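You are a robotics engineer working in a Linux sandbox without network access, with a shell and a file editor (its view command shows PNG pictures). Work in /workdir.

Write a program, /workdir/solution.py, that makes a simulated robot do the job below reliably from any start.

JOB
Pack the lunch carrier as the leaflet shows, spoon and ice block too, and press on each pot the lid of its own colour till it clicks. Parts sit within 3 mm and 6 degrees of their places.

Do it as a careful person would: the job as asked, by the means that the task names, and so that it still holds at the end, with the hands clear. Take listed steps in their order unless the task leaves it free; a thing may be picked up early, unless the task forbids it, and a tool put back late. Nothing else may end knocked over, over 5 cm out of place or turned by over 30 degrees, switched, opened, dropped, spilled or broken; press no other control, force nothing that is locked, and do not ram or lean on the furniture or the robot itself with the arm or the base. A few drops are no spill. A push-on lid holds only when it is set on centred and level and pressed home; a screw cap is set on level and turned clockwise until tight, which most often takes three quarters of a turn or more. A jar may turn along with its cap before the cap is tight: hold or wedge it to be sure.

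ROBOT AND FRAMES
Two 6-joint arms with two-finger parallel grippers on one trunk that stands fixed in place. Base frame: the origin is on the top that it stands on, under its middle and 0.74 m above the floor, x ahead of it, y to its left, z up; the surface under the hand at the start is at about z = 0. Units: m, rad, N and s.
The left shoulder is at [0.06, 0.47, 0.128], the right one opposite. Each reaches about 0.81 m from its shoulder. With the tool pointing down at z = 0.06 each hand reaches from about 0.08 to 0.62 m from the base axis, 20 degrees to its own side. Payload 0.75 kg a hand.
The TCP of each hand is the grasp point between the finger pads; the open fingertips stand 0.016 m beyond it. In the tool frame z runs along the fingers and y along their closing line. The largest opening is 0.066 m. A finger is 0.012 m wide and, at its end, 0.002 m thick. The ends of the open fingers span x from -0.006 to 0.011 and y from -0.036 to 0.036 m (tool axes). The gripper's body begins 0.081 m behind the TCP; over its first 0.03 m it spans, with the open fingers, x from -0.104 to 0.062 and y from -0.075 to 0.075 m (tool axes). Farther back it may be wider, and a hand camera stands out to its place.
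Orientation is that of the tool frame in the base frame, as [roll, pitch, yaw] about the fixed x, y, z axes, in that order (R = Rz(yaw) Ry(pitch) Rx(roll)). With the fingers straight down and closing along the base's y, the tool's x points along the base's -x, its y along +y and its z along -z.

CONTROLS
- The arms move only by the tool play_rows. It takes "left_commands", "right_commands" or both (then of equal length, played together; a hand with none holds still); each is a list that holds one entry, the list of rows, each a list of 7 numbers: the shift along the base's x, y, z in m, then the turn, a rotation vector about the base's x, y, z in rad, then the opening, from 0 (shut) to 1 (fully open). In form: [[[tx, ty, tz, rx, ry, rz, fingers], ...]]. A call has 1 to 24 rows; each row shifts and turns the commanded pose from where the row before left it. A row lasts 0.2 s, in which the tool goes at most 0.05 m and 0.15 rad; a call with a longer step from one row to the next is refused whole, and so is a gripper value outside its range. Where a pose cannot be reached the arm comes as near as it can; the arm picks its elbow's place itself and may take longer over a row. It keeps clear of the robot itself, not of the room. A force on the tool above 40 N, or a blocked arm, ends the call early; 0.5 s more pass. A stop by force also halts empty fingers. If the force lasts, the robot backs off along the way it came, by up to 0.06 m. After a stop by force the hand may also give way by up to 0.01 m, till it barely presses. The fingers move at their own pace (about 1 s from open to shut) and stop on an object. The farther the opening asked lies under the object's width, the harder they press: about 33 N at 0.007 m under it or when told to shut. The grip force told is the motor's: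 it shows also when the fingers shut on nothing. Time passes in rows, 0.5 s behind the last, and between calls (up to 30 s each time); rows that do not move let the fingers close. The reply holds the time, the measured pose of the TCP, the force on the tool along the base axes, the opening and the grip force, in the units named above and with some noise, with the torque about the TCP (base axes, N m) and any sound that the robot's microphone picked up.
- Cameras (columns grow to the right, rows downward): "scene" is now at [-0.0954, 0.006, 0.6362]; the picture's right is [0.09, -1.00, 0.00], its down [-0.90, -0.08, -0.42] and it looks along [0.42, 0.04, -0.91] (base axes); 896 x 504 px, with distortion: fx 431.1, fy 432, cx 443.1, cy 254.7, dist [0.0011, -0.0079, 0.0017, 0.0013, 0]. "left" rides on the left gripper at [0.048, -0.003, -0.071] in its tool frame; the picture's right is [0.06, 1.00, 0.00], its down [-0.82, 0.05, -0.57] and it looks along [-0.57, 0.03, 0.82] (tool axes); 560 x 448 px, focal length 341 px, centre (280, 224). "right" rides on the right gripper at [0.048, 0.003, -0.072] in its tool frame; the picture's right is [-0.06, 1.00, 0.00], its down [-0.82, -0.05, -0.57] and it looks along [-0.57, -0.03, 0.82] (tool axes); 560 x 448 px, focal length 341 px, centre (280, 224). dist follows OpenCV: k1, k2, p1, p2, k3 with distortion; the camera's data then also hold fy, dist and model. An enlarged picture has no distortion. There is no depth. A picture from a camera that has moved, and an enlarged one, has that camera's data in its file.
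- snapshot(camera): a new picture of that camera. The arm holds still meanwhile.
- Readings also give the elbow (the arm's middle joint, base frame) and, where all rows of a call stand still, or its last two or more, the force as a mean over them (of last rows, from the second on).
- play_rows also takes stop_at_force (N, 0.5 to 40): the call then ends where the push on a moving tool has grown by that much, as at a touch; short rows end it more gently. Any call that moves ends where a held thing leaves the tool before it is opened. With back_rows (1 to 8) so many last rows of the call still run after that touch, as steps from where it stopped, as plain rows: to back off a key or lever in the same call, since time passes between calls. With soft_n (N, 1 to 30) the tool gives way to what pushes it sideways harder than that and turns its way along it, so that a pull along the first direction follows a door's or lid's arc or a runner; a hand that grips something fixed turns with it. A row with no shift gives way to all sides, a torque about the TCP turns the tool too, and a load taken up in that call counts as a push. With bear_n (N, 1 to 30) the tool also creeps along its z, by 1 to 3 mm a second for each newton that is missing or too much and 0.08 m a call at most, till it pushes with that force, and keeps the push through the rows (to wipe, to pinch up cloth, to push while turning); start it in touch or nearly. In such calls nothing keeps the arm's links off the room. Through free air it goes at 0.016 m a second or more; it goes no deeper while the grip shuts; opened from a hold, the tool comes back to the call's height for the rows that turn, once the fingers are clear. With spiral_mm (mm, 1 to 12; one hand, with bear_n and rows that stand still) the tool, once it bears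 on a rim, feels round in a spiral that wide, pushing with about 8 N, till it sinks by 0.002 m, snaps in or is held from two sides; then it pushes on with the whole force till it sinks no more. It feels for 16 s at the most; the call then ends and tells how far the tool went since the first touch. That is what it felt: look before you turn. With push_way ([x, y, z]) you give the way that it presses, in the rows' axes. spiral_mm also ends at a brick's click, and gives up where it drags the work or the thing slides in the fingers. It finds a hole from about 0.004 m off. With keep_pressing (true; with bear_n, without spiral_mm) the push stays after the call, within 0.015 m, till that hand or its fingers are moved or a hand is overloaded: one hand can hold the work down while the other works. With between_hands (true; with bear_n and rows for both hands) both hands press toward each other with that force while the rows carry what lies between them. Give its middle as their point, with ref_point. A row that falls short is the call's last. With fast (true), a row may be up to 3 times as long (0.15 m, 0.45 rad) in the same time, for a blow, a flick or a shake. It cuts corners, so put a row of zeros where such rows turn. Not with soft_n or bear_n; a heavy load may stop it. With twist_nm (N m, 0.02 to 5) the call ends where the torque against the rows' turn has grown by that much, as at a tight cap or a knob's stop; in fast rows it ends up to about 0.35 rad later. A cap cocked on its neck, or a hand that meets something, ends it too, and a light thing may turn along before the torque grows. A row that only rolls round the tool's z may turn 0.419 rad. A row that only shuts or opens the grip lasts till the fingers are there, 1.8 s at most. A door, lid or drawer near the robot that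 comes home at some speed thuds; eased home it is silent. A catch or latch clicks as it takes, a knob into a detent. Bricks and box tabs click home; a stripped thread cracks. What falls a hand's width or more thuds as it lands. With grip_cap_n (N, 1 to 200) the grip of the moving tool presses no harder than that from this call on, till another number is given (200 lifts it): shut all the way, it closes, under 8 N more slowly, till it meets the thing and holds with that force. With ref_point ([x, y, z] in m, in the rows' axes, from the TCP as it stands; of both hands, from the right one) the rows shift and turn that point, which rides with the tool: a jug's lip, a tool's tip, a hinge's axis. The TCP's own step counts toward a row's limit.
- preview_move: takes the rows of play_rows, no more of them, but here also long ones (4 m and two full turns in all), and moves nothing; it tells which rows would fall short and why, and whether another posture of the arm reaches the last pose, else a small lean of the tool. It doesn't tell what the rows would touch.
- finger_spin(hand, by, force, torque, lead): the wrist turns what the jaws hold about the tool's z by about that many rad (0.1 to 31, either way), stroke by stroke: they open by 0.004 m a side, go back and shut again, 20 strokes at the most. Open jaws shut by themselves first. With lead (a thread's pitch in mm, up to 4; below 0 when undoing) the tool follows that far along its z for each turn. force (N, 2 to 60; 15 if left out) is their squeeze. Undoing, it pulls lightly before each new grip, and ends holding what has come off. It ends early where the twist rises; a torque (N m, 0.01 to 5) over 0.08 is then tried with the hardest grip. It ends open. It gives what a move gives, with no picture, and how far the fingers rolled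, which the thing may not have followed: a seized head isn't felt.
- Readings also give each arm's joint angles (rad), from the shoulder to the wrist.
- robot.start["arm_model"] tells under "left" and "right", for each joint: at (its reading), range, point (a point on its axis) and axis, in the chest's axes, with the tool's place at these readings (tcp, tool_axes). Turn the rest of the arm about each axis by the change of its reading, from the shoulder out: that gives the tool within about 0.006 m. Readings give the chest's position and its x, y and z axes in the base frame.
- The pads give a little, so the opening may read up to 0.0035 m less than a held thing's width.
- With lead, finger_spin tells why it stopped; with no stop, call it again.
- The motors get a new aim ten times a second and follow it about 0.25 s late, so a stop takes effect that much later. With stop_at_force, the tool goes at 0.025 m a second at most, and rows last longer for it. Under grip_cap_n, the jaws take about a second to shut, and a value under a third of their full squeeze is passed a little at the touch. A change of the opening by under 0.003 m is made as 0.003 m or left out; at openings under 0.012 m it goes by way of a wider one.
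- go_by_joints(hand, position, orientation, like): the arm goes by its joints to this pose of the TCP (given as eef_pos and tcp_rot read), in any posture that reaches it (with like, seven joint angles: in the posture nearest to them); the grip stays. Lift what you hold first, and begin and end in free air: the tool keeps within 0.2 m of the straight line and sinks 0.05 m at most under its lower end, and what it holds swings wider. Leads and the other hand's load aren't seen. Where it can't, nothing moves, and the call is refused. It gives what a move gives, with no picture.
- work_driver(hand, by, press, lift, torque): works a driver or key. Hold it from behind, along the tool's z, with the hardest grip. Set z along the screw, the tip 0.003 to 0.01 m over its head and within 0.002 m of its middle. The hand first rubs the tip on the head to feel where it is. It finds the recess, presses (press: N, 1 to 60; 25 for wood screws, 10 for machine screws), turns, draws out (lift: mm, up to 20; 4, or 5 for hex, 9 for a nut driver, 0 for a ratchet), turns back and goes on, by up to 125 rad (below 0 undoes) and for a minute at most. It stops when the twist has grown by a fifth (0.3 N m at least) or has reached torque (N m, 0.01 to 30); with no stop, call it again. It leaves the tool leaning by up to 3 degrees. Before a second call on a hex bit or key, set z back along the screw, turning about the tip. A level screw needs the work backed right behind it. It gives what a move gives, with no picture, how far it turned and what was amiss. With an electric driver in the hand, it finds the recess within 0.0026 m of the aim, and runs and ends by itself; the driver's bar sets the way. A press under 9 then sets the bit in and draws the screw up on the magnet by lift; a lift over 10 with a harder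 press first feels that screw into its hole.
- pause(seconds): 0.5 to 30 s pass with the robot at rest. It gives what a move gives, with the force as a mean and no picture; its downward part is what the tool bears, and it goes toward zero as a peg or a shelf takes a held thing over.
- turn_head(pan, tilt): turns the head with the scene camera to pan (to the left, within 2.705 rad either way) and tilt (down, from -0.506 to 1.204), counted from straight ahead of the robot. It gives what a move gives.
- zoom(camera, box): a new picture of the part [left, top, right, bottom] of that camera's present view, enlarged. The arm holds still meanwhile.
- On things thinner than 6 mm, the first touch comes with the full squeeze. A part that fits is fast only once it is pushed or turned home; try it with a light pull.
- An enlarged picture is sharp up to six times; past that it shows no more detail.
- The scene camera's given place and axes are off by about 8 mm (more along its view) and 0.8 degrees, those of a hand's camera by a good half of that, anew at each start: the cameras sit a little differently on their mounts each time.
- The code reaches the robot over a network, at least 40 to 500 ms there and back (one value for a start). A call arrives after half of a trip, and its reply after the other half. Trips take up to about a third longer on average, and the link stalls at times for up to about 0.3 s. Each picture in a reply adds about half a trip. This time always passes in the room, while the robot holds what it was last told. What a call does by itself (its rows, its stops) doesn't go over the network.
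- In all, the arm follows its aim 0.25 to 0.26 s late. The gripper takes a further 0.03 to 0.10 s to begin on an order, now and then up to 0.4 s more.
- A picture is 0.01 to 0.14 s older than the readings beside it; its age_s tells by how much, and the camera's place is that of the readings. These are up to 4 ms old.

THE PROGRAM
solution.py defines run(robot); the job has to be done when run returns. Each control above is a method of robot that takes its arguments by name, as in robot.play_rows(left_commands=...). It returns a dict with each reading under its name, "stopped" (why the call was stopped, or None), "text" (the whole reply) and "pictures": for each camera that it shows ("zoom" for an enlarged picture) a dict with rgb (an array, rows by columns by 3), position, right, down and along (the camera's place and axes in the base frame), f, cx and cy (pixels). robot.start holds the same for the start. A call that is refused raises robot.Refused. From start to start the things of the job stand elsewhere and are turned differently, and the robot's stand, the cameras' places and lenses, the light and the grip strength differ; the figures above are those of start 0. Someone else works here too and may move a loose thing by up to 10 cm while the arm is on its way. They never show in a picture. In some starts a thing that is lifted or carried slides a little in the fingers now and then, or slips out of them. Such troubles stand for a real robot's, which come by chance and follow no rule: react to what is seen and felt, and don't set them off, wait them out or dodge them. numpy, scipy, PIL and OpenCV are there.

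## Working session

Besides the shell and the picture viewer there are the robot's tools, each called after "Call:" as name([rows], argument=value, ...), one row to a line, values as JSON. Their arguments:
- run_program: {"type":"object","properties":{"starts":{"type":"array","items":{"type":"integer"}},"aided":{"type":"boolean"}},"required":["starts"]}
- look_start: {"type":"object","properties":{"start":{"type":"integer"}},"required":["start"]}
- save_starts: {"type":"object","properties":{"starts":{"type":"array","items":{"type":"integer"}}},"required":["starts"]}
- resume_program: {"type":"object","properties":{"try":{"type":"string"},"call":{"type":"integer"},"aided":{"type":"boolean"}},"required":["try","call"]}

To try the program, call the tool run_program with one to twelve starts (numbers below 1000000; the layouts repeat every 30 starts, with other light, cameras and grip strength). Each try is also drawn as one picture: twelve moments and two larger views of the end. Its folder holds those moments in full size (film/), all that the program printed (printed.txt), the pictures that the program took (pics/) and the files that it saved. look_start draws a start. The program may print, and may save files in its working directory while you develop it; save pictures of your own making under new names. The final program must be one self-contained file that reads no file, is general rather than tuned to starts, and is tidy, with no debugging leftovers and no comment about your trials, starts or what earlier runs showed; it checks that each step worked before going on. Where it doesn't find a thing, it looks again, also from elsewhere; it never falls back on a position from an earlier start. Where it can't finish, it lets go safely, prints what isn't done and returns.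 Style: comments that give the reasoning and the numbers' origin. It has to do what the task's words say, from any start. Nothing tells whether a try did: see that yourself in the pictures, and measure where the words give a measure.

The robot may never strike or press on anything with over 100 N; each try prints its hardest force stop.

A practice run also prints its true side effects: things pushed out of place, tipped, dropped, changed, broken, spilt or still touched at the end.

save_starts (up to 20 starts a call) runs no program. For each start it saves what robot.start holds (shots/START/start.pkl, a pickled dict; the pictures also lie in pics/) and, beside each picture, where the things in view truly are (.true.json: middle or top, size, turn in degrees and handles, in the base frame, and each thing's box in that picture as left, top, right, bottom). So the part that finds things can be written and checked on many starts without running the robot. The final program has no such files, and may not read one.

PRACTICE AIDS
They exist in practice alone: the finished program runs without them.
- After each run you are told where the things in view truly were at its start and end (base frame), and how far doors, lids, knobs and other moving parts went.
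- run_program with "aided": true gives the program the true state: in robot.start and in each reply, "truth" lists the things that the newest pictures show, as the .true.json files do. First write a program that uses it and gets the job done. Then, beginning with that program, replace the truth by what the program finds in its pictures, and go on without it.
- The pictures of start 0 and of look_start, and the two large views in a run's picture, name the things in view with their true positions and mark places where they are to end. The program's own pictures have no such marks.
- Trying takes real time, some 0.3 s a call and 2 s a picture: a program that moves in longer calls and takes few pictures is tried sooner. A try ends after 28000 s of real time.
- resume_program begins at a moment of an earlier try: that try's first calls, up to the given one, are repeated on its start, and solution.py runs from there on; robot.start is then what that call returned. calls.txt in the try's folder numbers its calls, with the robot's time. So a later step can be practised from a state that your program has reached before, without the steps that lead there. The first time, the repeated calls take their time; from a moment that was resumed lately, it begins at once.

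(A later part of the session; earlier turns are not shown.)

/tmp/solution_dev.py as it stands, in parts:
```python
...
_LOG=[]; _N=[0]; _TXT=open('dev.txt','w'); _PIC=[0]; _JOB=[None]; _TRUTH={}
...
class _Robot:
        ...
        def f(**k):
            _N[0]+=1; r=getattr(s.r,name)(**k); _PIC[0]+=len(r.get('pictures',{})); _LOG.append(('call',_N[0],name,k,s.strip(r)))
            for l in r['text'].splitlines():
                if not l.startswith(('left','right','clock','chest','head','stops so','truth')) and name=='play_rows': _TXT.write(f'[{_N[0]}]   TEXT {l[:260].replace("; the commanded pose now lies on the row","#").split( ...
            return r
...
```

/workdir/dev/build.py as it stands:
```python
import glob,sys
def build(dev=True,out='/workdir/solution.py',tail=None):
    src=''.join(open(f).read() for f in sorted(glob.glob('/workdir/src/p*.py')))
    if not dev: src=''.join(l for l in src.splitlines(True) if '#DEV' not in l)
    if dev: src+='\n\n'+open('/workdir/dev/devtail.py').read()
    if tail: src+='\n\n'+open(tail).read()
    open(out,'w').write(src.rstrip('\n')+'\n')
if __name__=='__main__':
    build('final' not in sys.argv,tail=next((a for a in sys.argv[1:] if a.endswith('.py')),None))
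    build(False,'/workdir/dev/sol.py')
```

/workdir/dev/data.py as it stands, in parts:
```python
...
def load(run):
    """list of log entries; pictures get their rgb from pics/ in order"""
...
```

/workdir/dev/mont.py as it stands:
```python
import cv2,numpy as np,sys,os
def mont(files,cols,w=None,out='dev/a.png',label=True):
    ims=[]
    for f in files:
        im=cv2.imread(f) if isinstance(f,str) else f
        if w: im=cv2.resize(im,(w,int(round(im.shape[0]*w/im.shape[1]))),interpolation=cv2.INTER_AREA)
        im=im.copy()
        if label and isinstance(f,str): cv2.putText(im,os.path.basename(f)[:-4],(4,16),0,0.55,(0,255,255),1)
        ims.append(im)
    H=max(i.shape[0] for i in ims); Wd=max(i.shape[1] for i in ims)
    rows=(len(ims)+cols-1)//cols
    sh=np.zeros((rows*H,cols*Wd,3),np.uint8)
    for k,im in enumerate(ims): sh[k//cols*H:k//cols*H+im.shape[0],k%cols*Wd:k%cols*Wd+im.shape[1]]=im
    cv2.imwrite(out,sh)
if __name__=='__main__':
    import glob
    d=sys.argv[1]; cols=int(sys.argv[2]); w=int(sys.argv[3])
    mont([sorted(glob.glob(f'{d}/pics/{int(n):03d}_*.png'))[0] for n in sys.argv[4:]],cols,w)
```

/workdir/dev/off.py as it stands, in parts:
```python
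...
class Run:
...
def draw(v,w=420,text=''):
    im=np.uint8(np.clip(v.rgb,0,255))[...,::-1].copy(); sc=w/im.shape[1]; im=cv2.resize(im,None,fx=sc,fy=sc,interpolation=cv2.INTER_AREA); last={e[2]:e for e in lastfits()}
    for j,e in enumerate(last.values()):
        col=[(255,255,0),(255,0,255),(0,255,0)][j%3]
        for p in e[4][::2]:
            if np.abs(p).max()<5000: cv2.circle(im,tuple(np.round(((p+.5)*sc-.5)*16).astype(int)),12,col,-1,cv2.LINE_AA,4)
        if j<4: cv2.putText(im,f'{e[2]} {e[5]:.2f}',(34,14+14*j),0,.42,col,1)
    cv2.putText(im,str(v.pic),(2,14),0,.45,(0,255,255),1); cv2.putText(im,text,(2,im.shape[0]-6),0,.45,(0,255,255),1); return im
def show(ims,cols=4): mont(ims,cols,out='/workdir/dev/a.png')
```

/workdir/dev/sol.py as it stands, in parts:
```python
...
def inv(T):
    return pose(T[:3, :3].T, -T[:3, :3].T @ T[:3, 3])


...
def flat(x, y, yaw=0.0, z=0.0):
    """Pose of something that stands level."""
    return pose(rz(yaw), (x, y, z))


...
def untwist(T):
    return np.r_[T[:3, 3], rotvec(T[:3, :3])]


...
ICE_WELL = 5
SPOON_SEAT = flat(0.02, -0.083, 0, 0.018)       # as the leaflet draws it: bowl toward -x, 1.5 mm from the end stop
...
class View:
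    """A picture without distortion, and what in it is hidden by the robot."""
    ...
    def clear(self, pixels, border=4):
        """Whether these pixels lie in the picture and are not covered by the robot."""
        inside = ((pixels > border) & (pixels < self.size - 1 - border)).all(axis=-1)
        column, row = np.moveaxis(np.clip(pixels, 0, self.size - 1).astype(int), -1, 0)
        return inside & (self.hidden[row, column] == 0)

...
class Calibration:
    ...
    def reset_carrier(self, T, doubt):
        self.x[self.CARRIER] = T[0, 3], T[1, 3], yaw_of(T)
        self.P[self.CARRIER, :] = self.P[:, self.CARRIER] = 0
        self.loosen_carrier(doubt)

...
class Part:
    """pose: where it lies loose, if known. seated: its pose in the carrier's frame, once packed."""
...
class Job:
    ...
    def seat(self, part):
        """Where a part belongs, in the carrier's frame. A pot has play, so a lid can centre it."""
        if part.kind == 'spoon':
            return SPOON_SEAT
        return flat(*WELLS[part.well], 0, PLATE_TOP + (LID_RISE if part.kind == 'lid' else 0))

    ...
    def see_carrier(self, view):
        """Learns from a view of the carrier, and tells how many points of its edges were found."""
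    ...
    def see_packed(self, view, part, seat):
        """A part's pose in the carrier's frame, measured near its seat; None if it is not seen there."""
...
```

View /workdir/runs/038_start273/film.png

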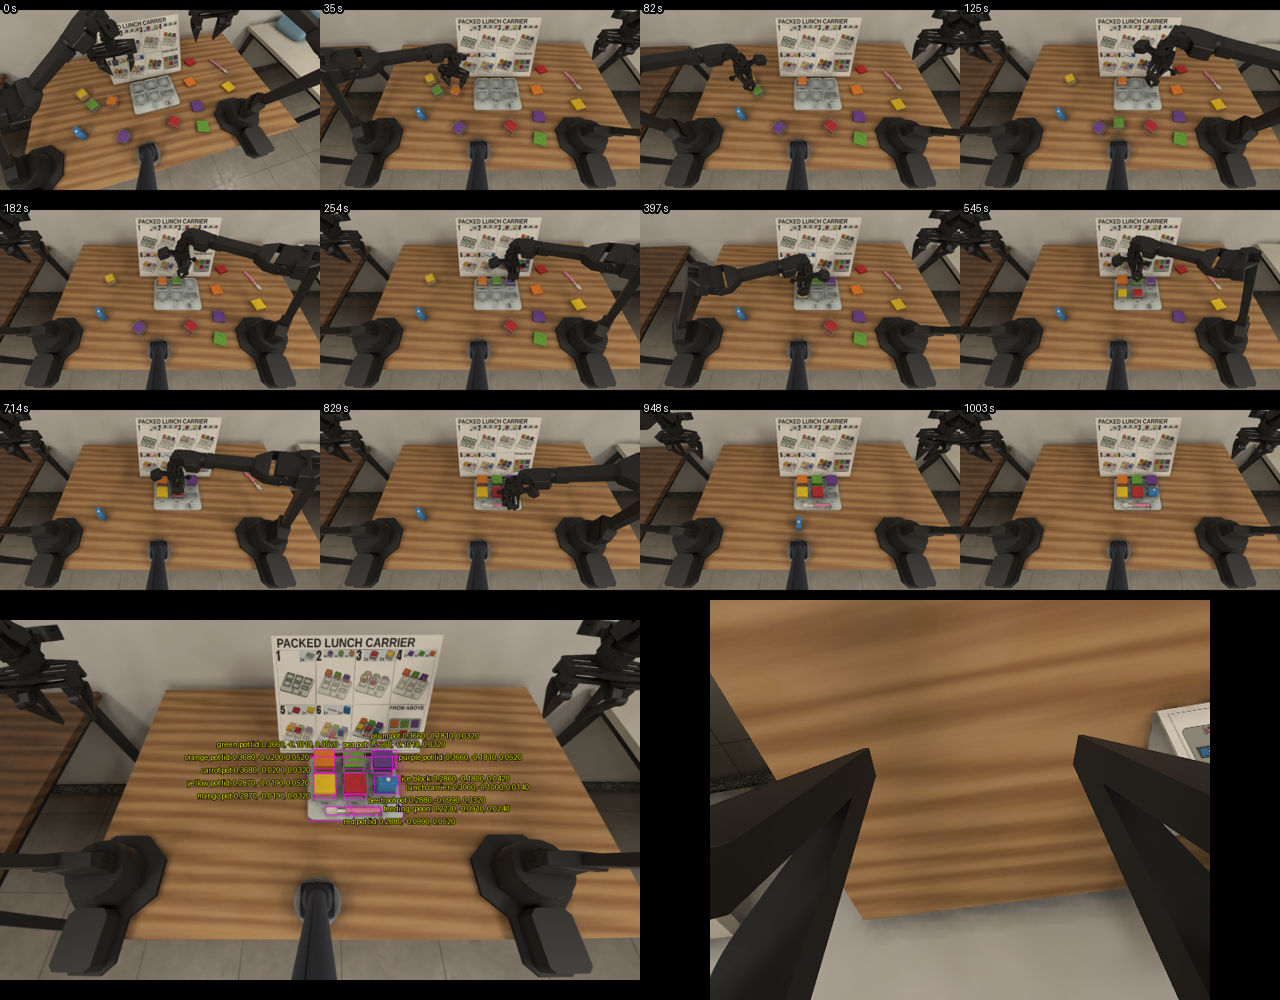

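```bash
cd /workdir/dev; cat > judge038.py <<'E'
"""end states as printed by the simulator (mm, degrees): carrier, five pots, ice, spoon"""
import numpy as np
END={
270:[(333,-12,-80),(379,78),(394,-1),(407,-79),(300,63),(315,-14),(327,-94),(250,-18)],
271:[(354,-114,-99),(427,-43),(415,-123),(401,-202),(347,-33),(336,-111),(323,-191),(273,-97)],
272:[(304,52,-99),(377,123),(364,44),(351,-37),(297,134),(285,54),(273,-24),(223,71)],
273:[(306,-100,-90),(368,-20),(366,-101),(366,-181),(287,-19),(288,-99),(286,-180),(223,-91)],
274:[(239,18,-94),(307,93),(300,12),(293,-68),(227,100),(220,18),(215,-61),(156,30)],
275:[(306,1,-90),(368,82),(368,0),(367,-80),(287,80),(288,2),(287,-80),(224,9)],
276:[(349,28,78),(274,-37),(290,42),(307,119),(351,-55),(367,25),(384,102),(429,4)],
277:[(336,-5,102),(293,-97),(276,-19),(259,59),(371,-78),(355,1),(336,78),(419,6)],
278:[(328,24,-89),(388,104),(388,24),(390,-54),(307,105),(308,23),(309,-56),(244,31)],
279:[(259,-40,-94),(324,35),(320,-44),(314,-125),(245,42),(239,-38),(233,-117),(175,-27)],
280:[(230,-134,-107),(312,-75),(289,-151),(264,-229),(235,-53),(212,-129),(189,-206),(153,-103)],
281:[(351,-3,-93),(416,75),(413,-7),(409,-86),(337,79),(332,-3),(329,-81),(269,8)]}
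W=np.array([(-80,61),(0,61),(80,61),(-80,-19),(0,-19),(80,-19),(-6,-83)])
def loc(c,P):
    a=np.radians(c[2]); return (np.array(P,float)-c[:2])@np.array([[np.cos(a),-np.sin(a)],[np.sin(a),np.cos(a)]])
if __name__=='__main__':
    for s,r in END.items():
        e=loc(r[0],r[1:])-W; print(s,'pots/ice worst %.1f'%np.linalg.norm(e[:6],axis=1).max(),'spoon',e[6].round(1),'%.1f'%np.linalg.norm(e[6]))
    # earlier batches: carrier, spoon, and the program's last own measurement along the cradles
    OLD=[((349,28,78),(428,3),-1.0),((336,-4,103),(419,9),.3),((327,24,-89),(245,30),-1.2),((258,-40,-94),(176,-29),.1),((230,-134,-107),(153,-103),-.5),((351,-4,-93),(269,6),1.8),((315,64,89.5),(399,56),-1.5),((254,-66,-89.5),(171,-61),.3),((307,2,-90),(224,8),-.7),((210,70,-92),(127,78),.2),((326,30,-93),(244,42),-2.0),((207,-28,-167),(193,53),1.1),
    ((276,47,-92),(194,57),-.8),((232,74,-11),(209,-6),-.8),((345,-55,-4),(332,-138),-1.2),((364,-44,-91),(280,-38),1.6),((306,0,-90),(223,8),-1.2),((326,-107,-89.6),(242,-102),.6),((353,-3,-90.6),(270,5),-.6),((346,55,85),(429,42),-.9),((241,47,167),(265,128),1.0),((307,100,-90),(224,107),-1.5),((198,20,5),(198,-65),-1.3),((314,143,-100),(233,165),-.5)]
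    d=np.array([(loc(c,[p])[0][0]+6,m) for c,p,m in OLD]); print('truth mean %.2f sd %.2f; own mean %.2f; truth-own mean %.2f sd %.2f'%(d[:,0].mean(),d[:,0].std(),d[:,1].mean(),(d[:,0]-d[:,1]).mean(),(d[:,0]-d[:,1]).std()))
E
python judge038.py
cat > t_end.py <<'E'
"""measure the spoon in the last enlarged head picture of clean runs"""
from off import *
import glob,json,sys
from judge038 import END
for s,r in END.items():
    d='/workdir/runs/038_start%d'%s; f=sorted(glob.glob(d+'/pics/*_zoom.png'))[-1]; m=json.load(open(f[:-3]+'json'))
    if s==270: print({k:(v if not isinstance(v,(list,dict)) else '..') for k,v in m.items()})
E
python t_end.py
```

```text
270 pots/ice worst 1.5 spoon [-2.5  0.2] 2.5
271 pots/ice worst 1.5 spoon [1.9 0.3] 1.9
272 pots/ice worst 1.6 spoon [-0.1  0. ] 0.1
273 pots/ice worst 1.4 spoon [-3.  0.] 3.0
274 pots/ice worst 2.3 spoon [-0.2 -0.6] 0.7
275 pots/ice worst 1.4 spoon [-2.  1.] 2.2
276 pots/ice worst 1.5 spoon [-0.8 -0.2] 0.9
277 pots/ice worst 2.1 spoon [-0.5 -0.5] 0.7
278 pots/ice worst 1.5 spoon [-2.5 -0.9] 2.6
279 pots/ice worst 2.1 spoon [-1.1 -1.7] 2.0
280 pots/ice worst 1.2 spoon [-1.1  0.3] 1.2
281 pots/ice worst 1.5 spoon [-0.7  0.5] 0.9
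truth mean -0.49 sd 1.08; own mean -0.36; truth-own mean -0.12 sd 0.62
{'position': '..', 'right': '..', 'down': '..', 'along': '..', 'f': 1341.8, 'cx': 414.7, 'cy': 357.8, 'age_s': 0.054}
```

```bash
cd /workdir/dev; cat > t_end.py <<'E'
"""measure the spoon in the last enlarged head picture of clean runs"""
from off import *
import glob,json,sys
from judge038 import END,loc
start=Run('036_start263').L[0][2]
class R: pass
R.start=start; ims=[]
for s,r in END.items():
    d='/workdir/runs/038_start%d'%s; f=sorted(glob.glob(d+'/pics/*_zoom.png'),key=lambda p:int(os.path.basename(p).split('_')[0]))[-1]; m=json.load(open(f[:-3]+'json'))
    j=Job(R()); v=View('scene',dict(m,rgb=cv2.imread(f)[...,::-1].copy())); sold._LOG.clear()
    cols=('orange','green','purple','yellow','red')
    j.parts=[Part(k,cols[w],w) for k in ('pot','lid') for w in range(5)]+[Part('spoon','pink'),Part('ice block','blue',ICE_WELL)]
    for p in j.parts: p.seated=j.seat(p)
    j.calibration.reset_carrier(flat(r[0][0]/1e3,r[0][1]/1e3,np.radians(r[0][2])),0.001)
    for _ in range(3): n=j.see_carrier(v)
    e=untwist(inv(SPOON_SEAT)@j.see_packed(v,j.parts[10],SPOON_SEAT))*1e3
    print(s,'carrier points',n,'picture',e[:2].round(1),'turn %.1f deg'%np.degrees(e[5]/1e3),'rounded truth',(loc(r[0],r[7:])[0]-(-6,-83)).round(1))
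    if s in (270,273,278): ims.append(draw(v,520,str(s)))
show(ims,3)
E
python t_end.py
```

```text
270 carrier points 303 picture [-1.6  0.3] turn 0.8 deg rounded truth [-2.5  0.2]
271 carrier points 313 picture [1.8 0.4] turn 0.4 deg rounded truth [1.9 0.3]
272 carrier points 285 picture [ 0.6 -0.5] turn 0.4 deg rounded truth [-0.1  0. ]
273 carrier points 340 picture [-2.  -0.3] turn 0.4 deg rounded truth [-3.  0.]
274 carrier points 378 picture [ 1.2 -0.3] turn 0.2 deg rounded truth [-0.2 -0.6]
275 carrier points 343 picture [-1.8  0.7] turn 0.3 deg rounded truth [-2.  1.]
276 carrier points 311 picture [-0.8 -0.5] turn -0.3 deg rounded truth [-0.8 -0.2]
277 carrier points 256 picture [-1.4 -0.5] turn 0.2 deg rounded truth [-0.5 -0.5]
278 carrier points 350 picture [-1.8 -1. ] turn 0.2 deg rounded truth [-2.5 -0.9]
279 carrier points 345 picture [-0.8 -0.7] turn 0.4 deg rounded truth [-1.1 -1.7]
280 carrier points 334 picture [-0.6 -0.1] turn 0.1 deg rounded truth [-1.1  0.3]
281 carrier points 322 picture [-1.1  0.6] turn 0.4 deg rounded truth [-0.7  0.5]
```

View /workdir/dev/a.png

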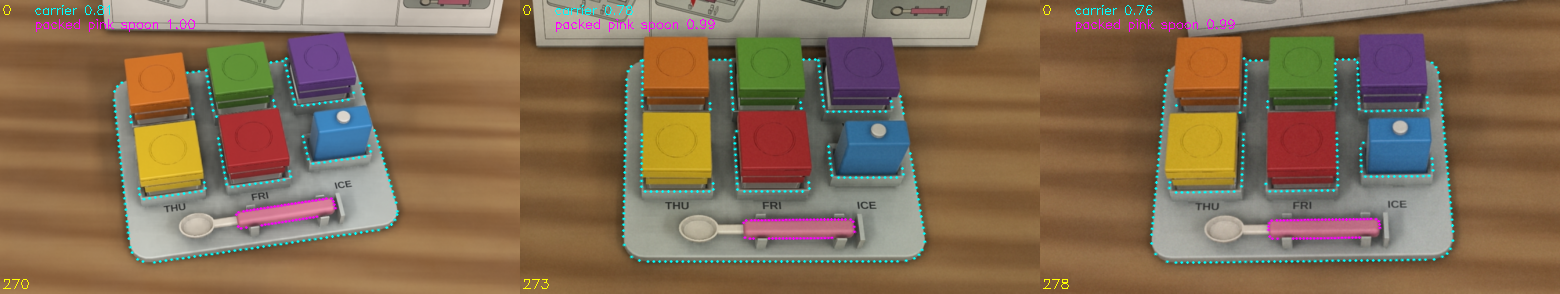

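```bash
cd /workdir; ls start0/pics shots | head -20; python - <<'E'
import cv2
im=cv2.imread('/workdir/start0/pics/000_scene.png'); print(im.shape)
cv2.imwrite('/workdir/dev/a.png',cv2.resize(im[120:330,300:640],None,fx=4,fy=4,interpolation=cv2.INTER_CUBIC))
E
```

```text
shots:
0
1
10
11
12
13
14
15
16
17
18
19
2
20
21
22
23
24
25
(504, 896, 3)
```

View /workdir/dev/a.png

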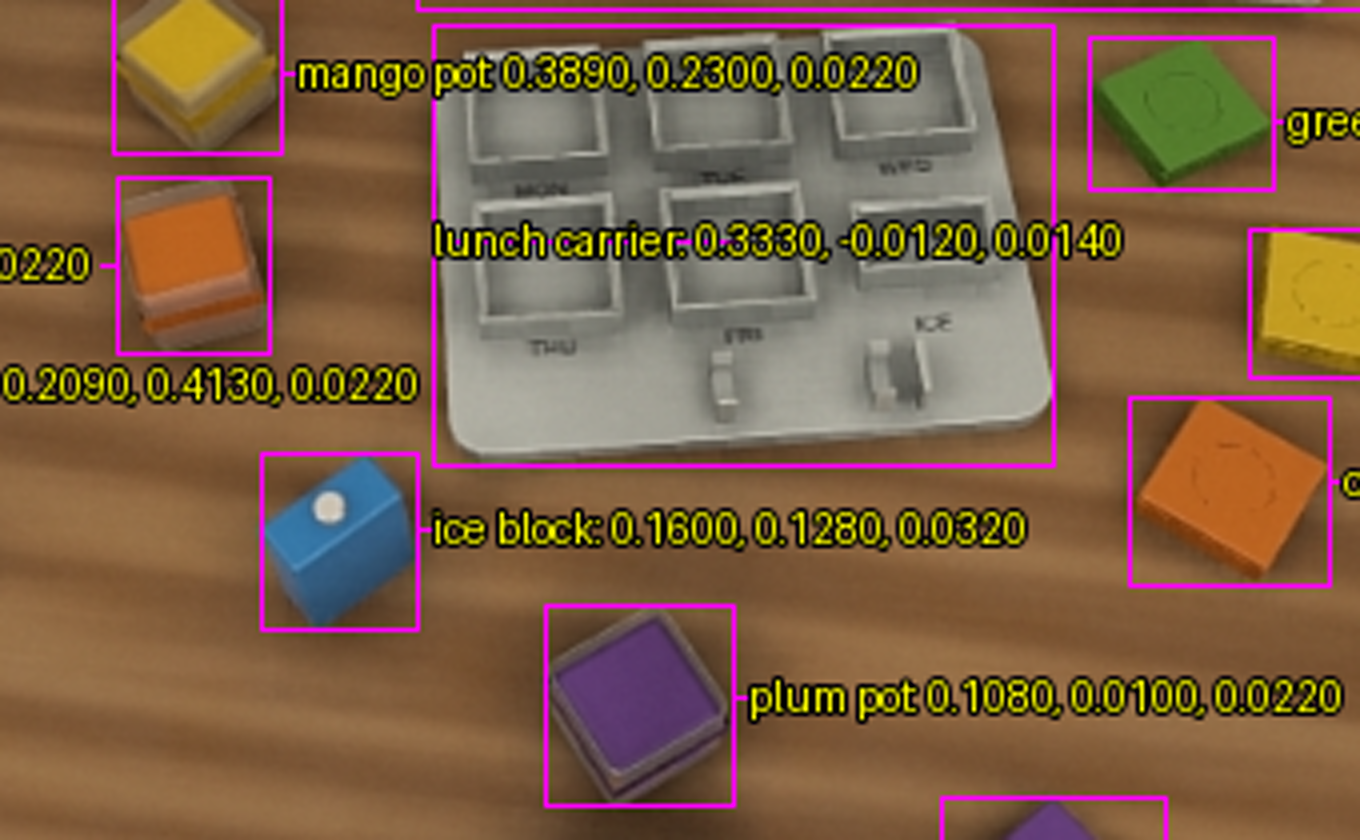

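```bash
cd /workdir && md5sum solution.py dev/bak/final_038.py && wc -l solution.py && grep -n "SPOON_SEAT" -r src | head -20 && grep -n "def sits_well" -A32 src/p7_job.py && ls dev | head -100
```

```text
c40a5a04c7769da9d910a2654808f74a  solution.py
c40a5a04c7769da9d910a2654808f74a  dev/bak/final_038.py
1938 solution.py
src/p1_shapes.py:74:SPOON_SEAT = flat(0.02, -0.083, 0, 0.018)       # as the leaflet draws it: bowl toward -x, 1.5 mm from the end stop
src/p7_job.py:70:            return SPOON_SEAT
687:def sits_well(kind, seat, T):
688-    """The task allows 3 mm and 6 degrees. The spoon can lie anywhere along its cradles; a part that
689-    is down in a well cannot be that far off, so there the limit only leaves room for the measurement."""
690-    error, limit = untwist(inv(seat) @ T), 0.0023 if kind == 'spoon' else 0.004
691-    return np.hypot(*error[:2]) < limit and abs(error[2]) < 0.0045 and np.linalg.norm(error[3:]) < 0.1
692-
693-
694-def run(robot):
695-    Job(robot).do()
a.png
b.png
bak
build.py
cal0.pkl
car0.py
car1.pkl
car1.py
col0.py
cr0.py
data.py
devtail.py
ed.py
exp_drop.py
exp_flip.py
exp_spoon.py
explib.py
fing0.py
fr0.py
fr1.py
hyp.pkl
judge038.py
kin.py
kin0.py
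kin1.py
lag.py
leaf0.py
mont.py
off.py
parts0.py
plot.py
pot0.py
rep.py
replay.py
resume.py
s2.py
sheet.py
sheet0.png
sheet1.png
sheet2.png
sheet3.png
sheet4.png
show.py
show2.py
sol.py
t1.py
t_bowl.py
t_bowl2.py
t_bowl3.py
t_end.py
t_find.py
t_hue.py
t_hue2.py
t_hyp.py
t_leafsp.py
t_loc.py
t_log.py
t_loop.py
t_loose.py
t_one.py
t_plan.py
t_plan2.py
t_sat.py
t_score.py
t_search.py
t_sil.py
t_sp2.py
t_sp3.py
t_sp4.py
t_sp5.py
t_sp6.py
t_sp7.py
t_sp8.py
t_spoon.py
v0.py
viz.py
x1.py
x2.py
```

```bash
cd /workdir && sed -n 1,360p src/p7_job.py
```

```text
# ---------------------------------------------------------------- the job

LID_RISE = 0.0347       # a lid that is home has its underside this far over that of its pot
MOST_TROUBLES = 9       # with one part, before it is given up
HEAD_TILT = 1.07        # shows the whole top and the leaflet's lower half
ON_THE_TOP = spread([0.004, 0.004, 0.0004], [0.004, 0.004, 0.08])       # doubt about a part that stands there
PERCHED = spread([0.005, 0.005, 0.01], 0.2)       # and about one that has fallen onto something
FREER_FIT = 0.8         # with so much doubt a shape fits more easily, so its merit counts less
IN_A_WELL = spread(0.002, 0.04)
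# The handle is too slim for its size to tell its height. If it is not down, that shows as a shift instead.
IN_THE_CRADLES = spread([0.002, 0.002, 0.0002], [0.002, 0.002, 0.03])
IN_THE_FINGERS = spread([0.003, 0.0005, 0.003], [0.01, 0.04, 0.012])   # tool axes: the pads leave x, z and pitch free


class Part:
    """pose: where it lies loose, if known. seated: its pose in the carrier's frame, once packed."""

    def __init__(self, kind, colour, well=None):
        self.kind, self.colour, self.well = kind, colour, well
        self.shape, self.pose, self.seated, self.last_place = SHAPES[kind], None, None, None
        self.handled = self.clicked = self.done = False
        self.troubles = 0

    def __str__(self):
        return f'{self.colour} {self.kind}'


class Job:
    def __init__(self, robot):
        self.robot, self.calibration = robot, Calibration()
        self.arms = {hand: Arm(robot, hand, self.calibration) for hand in SIDE}
        self.calibrated, self.leaflet, self.carrier_known = set(), None, False
        self.parts, self.shunned = [], []
        self.held = self.grasp = self.in_hand = None      # the part in the fingers; its pose in the tool frame

    # ------------------------------------------------------------ what is where

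    def pose_of(self, part):
        return part.pose if part.seated is None else self.calibration.carrier() @ part.seated

    def solids(self, parts):
        return [solid for part in parts if part is not self.held and self.pose_of(part) is not None
                for solid in placed(self.pose_of(part), part.shape.solids)]

    def obstacles(self, but=None):
        solids = self.solids(self.others(but))
        if self.carrier_known:
            solids += placed(self.calibration.carrier(), carrier_shape().solids)
        if self.leaflet is not None:
            solids += placed(self.leaflet, LEAFLET.solids)
        return Obstacles(solids, self.shunned)

    def blockers(self, view, parts):
        """The solids of these parts and of the held one, in the camera's frame."""
        solids = placed(inv(self.calibration.camera(view)), self.solids(parts))
        if self.held and view.camera != 'scene':
            solids += placed(inv(self.calibration.mount(view.camera)) @ self.in_hand, self.held.shape.solids)
        return solids

    def others(self, part):
        return [other for other in self.parts if other is not part]

    def twins(self, part):
        """A pot's lid, or a lid's pot; none for the other parts."""
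        return [other for other in self.others(part) if other.colour == part.colour]

    def seat(self, part):
        """Where a part belongs, in the carrier's frame. A pot has play, so a lid can centre it."""
        if part.kind == 'spoon':
            return SPOON_SEAT
        return flat(*WELLS[part.well], 0, PLATE_TOP + (LID_RISE if part.kind == 'lid' else 0))

    def apart(self, view, part, wholly=True):
        """The view without the other part of the same colour, whose edges would mislead; or without
        only those edges, where the one may lie on the other."""
        back = inv(self.calibration.camera(view))
        if wholly:
            return view.without(placed(back, self.solids(self.twins(part))))
        for twin in self.twins(part):
            if self.solids([twin]):
                M = back @ self.pose_of(twin)
                view = view.without_edges(apply(M, visible_outline(view, [Member(twin.shape, twin.colour)], M, [])[0]))
        return view

    # ------------------------------------------------------------ seeing

    def scene_view(self):
        return View('scene', self.robot.snapshot(camera='scene')['pictures']['scene'])

    def enlarged(self, view, points):
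        pixels = view.pixels(apply(inv(self.calibration.camera(view)), points))
        half = np.maximum(np.ptp(pixels, axis=0) / 2 + 12, view.size / 12)
        half = np.minimum((half / view.size).max(), 0.5) * view.size
        middle = np.clip((pixels.min(axis=0) + pixels.max(axis=0)) / 2, half, view.size - half)
        frame = [int(round(v)) for v in np.r_[middle - half, middle + half]]
        return View('scene', self.robot.zoom(camera='scene', box=frame)['pictures']['zoom'])

    def carrier_members(self):
        """Only its own edges count: what is packed has too much play to tell where it is."""
        return [Member(carrier_shape([part.well for part in self.parts if part.seated is not None]))]

    def carrier_in(self, view):
        return lambda x: inv(self.calibration.camera(view, x)) @ self.calibration.carrier(x)

    def see_carrier(self, view):
        """Learns from a view of the carrier, and tells how many points of its edges were found."""
        relation = self.carrier_in(view)
        self.calibration.loosen_carrier(0.0003)
        members, blockers = self.carrier_members(), self.blockers(view, self.parts)
        expected, doubt = self.calibration.expect(relation)
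        found = best_fit(view, members, expected, doubt, blockers, 8)
        if found.share < 0.8:
            # It is light and may have been nudged. To believe that takes a clearly better fit.
            nudged = best_fit(view, members, expected, doubt + spread([0.005, 0.005, 0], [0, 0, 0.033]), blockers, 16)
            if nudged.count * nudged.share > max(45, 1.3 * found.count * found.share):
                found = nudged
                self.calibration.loosen_carrier(0.005)
        dev('fit', 'carrier', view, members, found, blockers, expected)  #DEV
        if found.share < 0.5 or found.count < 30:
            return 0
        self.calibration.learn(relation, found)
        return found.count

    def find_carrier(self, view):
        yaws = np.arange(0, np.pi, np.pi / 24)
        frames = [flat(0, 0, yaw, PLATE_TOP) for yaw in yaws]
        k, (x, y, _) = rectangle_search(view, self.calibration.camera(view), frames, (0.125, 0.102), [0.016] * 3)
        before = yaw_of(self.calibration.carrier())

        def merit(yaw):
            """Only the wells tell which way round it is; once they are filled, memory must."""
            if any(part.seated is not None for part in self.parts):
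                return np.cos(yaw - before)
            self.calibration.reset_carrier(flat(x, y, yaw), 0.008)
            expected, doubt = self.calibration.expect(self.carrier_in(view))
            return best_fit(view, self.carrier_members(), expected, doubt, tries=4).count
        self.calibration.reset_carrier(flat(x, y, max(yaws[k], yaws[k] + np.pi, key=merit)), 0.008)
        return self.see_carrier(view)

    def find_leaflet(self, view):
        """The leaflet faces the robot within some degrees. Its lowest 0.1 m stands out against the wood."""
        camera = self.calibration.camera(view)
        yaws = np.radians(np.arange(-114, -65, 3))
        k, (x, y, _) = rectangle_search(view, camera, [flat(0, 0, yaw) @ BOARD @ flat(0, 0.05) for yaw in yaws],
                                        (0.21, 0.05), (0.014, 0.014, 0))
        doubt = spread([0.01, 0.01, 0.002], [0.004, 0.004, 0.04])
        found = fit(view, [Member(LEAFLET)], inv(camera) @ flat(x, y, yaws[k]), doubt)
        dev('fit', 'leaflet', view, [Member(LEAFLET)], found, [], inv(camera) @ flat(x, y, yaws[k]))  #DEV
        T = camera @ found.pose
        return flat(T[0, 3], T[1, 3], yaw_of(T)) if found.share > 0.35 else None

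    def read_leaflet(self, view):
        """The colours of the five wells, read off the leaflet's view from above; None if unclear."""
        board = self.leaflet @ BOARD
        view = self.enlarged(view, apply(board, ring(0.06, 0.045, 0, 0, *np.mean([PLAN[2], PLAN[3]], axis=0))))
        # The five squares are sampled together, at whichever shift shows the most colour in all of them.
        square, steps = np.linspace(-0.009, 0.009, 5), np.arange(-0.02, 0.021, 0.002)
        points = grid(steps, steps)[:, None, None] + np.c_[PLAN, np.zeros(5)][:, None] + grid(square, square)
        pixels = view.pixels(apply(inv(self.calibration.camera(view)) @ board, points))
        levels = np.stack([view.sample(pixels, np.minimum(tint(view.rgb, colour), 0.8)).mean(axis=2)
                           for colour in POT_COLOURS], axis=2)
        best = levels[levels.max(axis=2).sum(axis=1).argmax()]
        colours = [POT_COLOURS[k] for k in best.argmax(axis=1)]
        dev('say', 'plan', colours, best.max(axis=1).round(2), np.sort(best, axis=1)[:, -2].round(2))  #DEV
        return colours if len(set(colours)) == 5 and best.max(axis=1).min() > 0.2 else None

    def spot_upright(self, view, part):
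        """The pose in which an upright part best explains a patch of its colour, if well enough."""
        camera = self.calibration.camera(view)
        packed = [self.pose_of(twin) for twin in self.twins(part) if twin.seated is not None]
        least = 0.72 if part.colour in POT_COLOURS else 0.55
        guesses = [guess_pose(view, camera, part.kind, blob) for blob in blobs(view, part.colour)]
        for score, T in sorted(guesses, key=lambda guess: -guess[0]):
            if score > least and all(np.linalg.norm((T - twin)[:2, 3]) > 0.045 for twin in packed):
                reversed_spoon = part.kind == 'spoon' and greyer_at_bowl(view, inv(camera) @ T) < 0
                return T @ flat(0, 0, np.pi) if reversed_spoon else T
        return None

    def spot_fallen(self, view, part):
        """A part's pose, however it lies, from enlarged views of its colour's patches and of where it was."""
        camera = self.calibration.camera(view)
        places = [view.on_plane(camera, middle_of(blob), 0.02) for blob in blobs(view, part.colour)]
        places = [place for place in places if on_table(*place[:2])]
        around = []
        if part.last_place is not None:
            places = sorted(places, key=lambda place: np.linalg.norm(place - part.last_place))[:5] + [part.last_place]
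            # An overturned pot is too pale to make a patch until it is enlarged. One such view spans 0.15 x 0.27 m.
            around = part.last_place + grid((0, -0.11, 0.11), (0, -0.2, 0.2))[1:]
        best = 0.0, None
        for place, enough in [(place, 120) for place in places[:6]] + [(place, 45) for place in around]:
            if best[0] < enough and on_table(*place[:2]):
                found = self.search(self.enlarged(view, place + ring(0.07, 0.07, 0)), part)
                best = max(best, found, key=lambda option: option[0])
        return best[1]

    def search(self, view, part):
        """Merit and pose of the best fit of a part to any patch of its colour, on the top or on other things."""
        camera, obstacles, options = self.calibration.camera(view), self.obstacles(part), [(0.0, None)]
        blockers, kind = self.blockers(view, self.others(part)), part.kind
        # Only the ice block is so slim that it could be upset without having been in the fingers.
        upset = part.handled or kind == 'ice block'
        rests, leans = (RESTS[kind], LEANS[kind]) if upset else (RESTS[kind][:1], [])
        for blob in sorted(blobs(view, part.colour), key=cv2.contourArea)[-4:]:
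            pixel = middle_of(blob)
            place = view.on_plane(camera, pixel, 0.03)
            if not on_table(*place[:2]):
                continue
            fits = locate(self.apart(view, part), camera, kind, part.colour, rests, pixel, 0,
                          ON_THE_TOP + spread(0.001, 0.005), blockers)
            options += [(merit, T) for merit, T in fits if obstacles.distance(apply(T, CORNERS[kind])) > -0.003]
            for floor in (PLATE_TOP, RIM_TOP, 0.05) if obstacles.distance(place[None]) < 0.045 else ():
                fits = locate(self.apart(view, part, False), camera, kind, part.colour, rests + leans, pixel, floor,
                              PERCHED, blockers)
                options += [(FREER_FIT * obstacles.bears(kind, T) * merit, T) for merit, T in fits]
        dev('say', 'search', str(part), [(round(m), round(np.degrees(lean_of(T))), *(T[:3, 3] * 1e3).astype(int).tolist()) for m, T in sorted(options[1:], key=lambda o: -o[0])[:5]])  #DEV
        return max(options, key=lambda option: option[0])

    def survey(self):
        """Finds the carrier, the leaflet and all loose parts, with the arms out of the way. What is
        not found is sought again with the head turned and the arms elsewhere."""
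        sought = None
        for pan, tilt, stand in ((0, HEAD_TILT, 0), (0, 0.95, 1), (0.5, 1.1, 1), (-0.5, 1.1, 1), (0, 1.2, 2)):
            for arm in self.arms.values():
                self.park(arm, stand)
            self.robot.turn_head(pan=pan, tilt=tilt)
            view = self.scene_view()
            if sought is None or not self.carrier_known:
                self.carrier_known = bool((self.carrier_known and self.see_carrier(view)) or self.find_carrier(view))
            if not self.parts:
                self.leaflet = self.find_leaflet(view)
                colours = self.leaflet is not None and self.read_leaflet(view)
                if not colours:
                    continue
                # The leaflet's order: back row of pots, front row, their lids likewise, spoon and ice.
                self.parts = [Part(kind, colours[well], well) for kind in ('pot', 'lid') for well in range(5)]
                self.parts += [Part('spoon', 'pink'), Part('ice block', 'blue', ICE_WELL)]
            if sought is None:
                sought = [part for part in self.parts if part.seated is None and part is not self.held]
            for part in sought:
                if part.pose is not None:
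                    part.last_place = np.r_[part.pose[:2, 3], 0.02]
                part.pose = None if part.handled else self.spot_upright(view, part)
            for part in sought:
                if part.pose is None:
                    part.pose = self.spot_fallen(view, part)
            sought = [part for part in sought if part.pose is None]
            dev('say', 'survey', pan, self.carrier_known, [str(part) for part in sought])  #DEV
            if self.carrier_known and not sought:
                break
        if not (self.carrier_known and self.parts):
            raise Trouble('the carrier or the leaflet was not found')

    def see_fingers(self, view):
        """The fingers' outlines tell how the camera truly sits on the gripper."""
        def relation(x):
            return inv(self.calibration.mount(view.camera, x))
        members = [Member(finger_shape(view.width))]
        found = best_fit(view, members, *self.calibration.expect(relation), tries=8)
        dev('fit', 'fingers', view, members, found, [], relation(self.calibration.x))  #DEV
        if found.share > 0.55:
            self.calibration.learn(relation, found)
        return found.share > 0.55

    def see_loose(self, view, part):
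        """Measures a loose part in a hand's view, where it was or wherever and however else it shows."""
        blockers = self.blockers(view, self.others(part))
        shape = TUMBLED[part.kind] if part.handled else part.shape

        def measure(guess):
            frame, level = resting(part.kind, guess)[0], not perched(part.kind, guess)
            members, under = [Member(shape, part.colour, inv(frame))], guess @ frame
            if level:
                under = flat(*under[:2, 3], yaw_of(under))

            def relation(x):
                return inv(self.calibration.camera(view, x)) @ under
            expected, doubt = self.calibration.expect(relation)
            doubt = doubt + (ON_THE_TOP if level else PERCHED)
            found = best_fit(self.apart(view, part, level), members, expected, doubt, blockers, 6, 0.9)
            if part.kind == 'spoon':
                found = lengthwise(view, members, found, doubt, blockers)
            dev('fit', str(part), view, members, found, blockers, expected)  #DEV
            camera = self.calibration.camera(view)
            T = camera @ found.pose @ inv(frame)
            merit = merit_of(view, camera, part.kind, part.colour, T, found)
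            if level:
                return merit, found, frame, relation
            return FREER_FIT * self.obstacles(part).bears(part.kind, T) * merit, found, frame, None
        merit, found, frame, relation = measure(part.pose)
        stands = upright(part.pose) and merit > found.merit
        if found.share < 0.8 or (part.handled and not stands):
            better, guess = self.search(view, part)
            if better > 1.15 * merit:
                merit, found, frame, relation = measure(guess)
        if not merit:
            raise Trouble(f'the {part} is not where it was')
        if relation:
            self.calibration.learn(relation, found, ON_THE_TOP)
        camera = self.calibration.camera(view)
        under = camera @ found.pose
        T = (flat(*under[:2, 3], yaw_of(under), under[2, 3]) if relation else under) @ inv(frame)
        # Of the poses that look alike, the nearest to the old. The spoon's bowl may be out of view.
        alike = [T @ flat(0, 0, yaw) for yaw in np.linspace(0, 2 * np.pi, max(SYMMETRY[part.kind], 2), endpoint=False)]
        part.pose = max(alike, key=lambda T: np.trace(inv(part.pose) @ T))
        if part.kind == 'spoon':
            part.pose = camera @ right_way_round(view, inv(camera) @ part.pose)

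    def see_held(self, view):
        """Measures how the held part sits in the fingers, as it may have slid; tells whether it is seen."""
        part, mount = self.held, self.calibration.mount(view.camera)
        to_part = np.eye(6)
        to_part[:3, :3] = to_part[3:, 3:] = self.in_hand[:3, :3].T
        to_part[:3, 3:] = self.in_hand[:3, :3].T @ np.cross(np.eye(3), self.in_hand[:3, 3] - (0.003, 0, 0.01)).T
        members, before = [Member(part.shape, part.colour)], inv(mount) @ self.in_hand
        doubt = to_part @ IN_THE_FINGERS @ to_part.T
        found = fit(view, members, before, doubt * 0.03)
        for widen, enough in ((1, 0.9), (9, 0.7)):
            if found.share < enough:
                slid = best_fit(self.apart(view, part), members, before, doubt * widen, (), 12, 0.92)
                slid = fit(view, members, slid.pose, doubt * 0.03)
                found = slid if slid.count > 1.08 * found.count else found
        dev('fit', 'held ' + str(part), view, members, found, [], before)  #DEV
        if found.share < 0.55 or found.count < 30:
            return False
        self.in_hand = mount @ found.pose
        return True

    def see_packed(self, view, part, seat):
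        """A part's pose in the carrier's frame, measured near its seat; None if it is not seen there."""
        carrier = inv(self.calibration.camera(view)) @ self.calibration.carrier()
        others = [other for other in self.others(part) if part.kind != 'lid' or other not in self.twins(part)]
        blockers = self.blockers(view, others) + placed(carrier, carrier_shape().solids[1:])
        members, doubt = [Member(part.shape, part.colour)], IN_THE_CRADLES if part.kind == 'spoon' else IN_A_WELL
        found = best_fit(self.apart(view, part), members, carrier @ seat, doubt, blockers, 4, 0.7)
        if part.kind == 'spoon':
            found = lengthwise(view, members, found, doubt, blockers)
            found = found._replace(pose=right_way_round(view, found.pose))
        dev('fit', 'packed ' + str(part), view, members, found, blockers, carrier @ seat)  #DEV
        return inv(carrier) @ found.pose if found.share > 0.55 and found.count > 30 else None

    # ------------------------------------------------------------ moving

    def lowest(self, tool):
        """Height of the fingertips, or of what they hold, with the tool at this pose."""
        points = [FINGERTIP] if not self.held else apply(self.in_hand, CORNERS[self.held.kind])
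        return apply(tool, points)[:, 2].min()

    def rise(self, arm):
        """Straight up, till the fingers and what they hold are over everything on the top."""
        for _ in range(3):
            lacking = CARRY_HEIGHT - self.lowest(arm.tool)
            if lacking > 0.005:
                arm.go_straight(raised(arm.tool, lacking), STEADY)

    def travel(self, arm, goal):
        """Up, round to over the goal and down to it."""
        self.rise(arm)
        load = apply(self.in_hand, CORNERS[self.held.kind]) if self.held else None
        lacking = max(0, CARRY_HEIGHT - self.lowest(goal))
        opening = max(arm.width, arm.opening)
```

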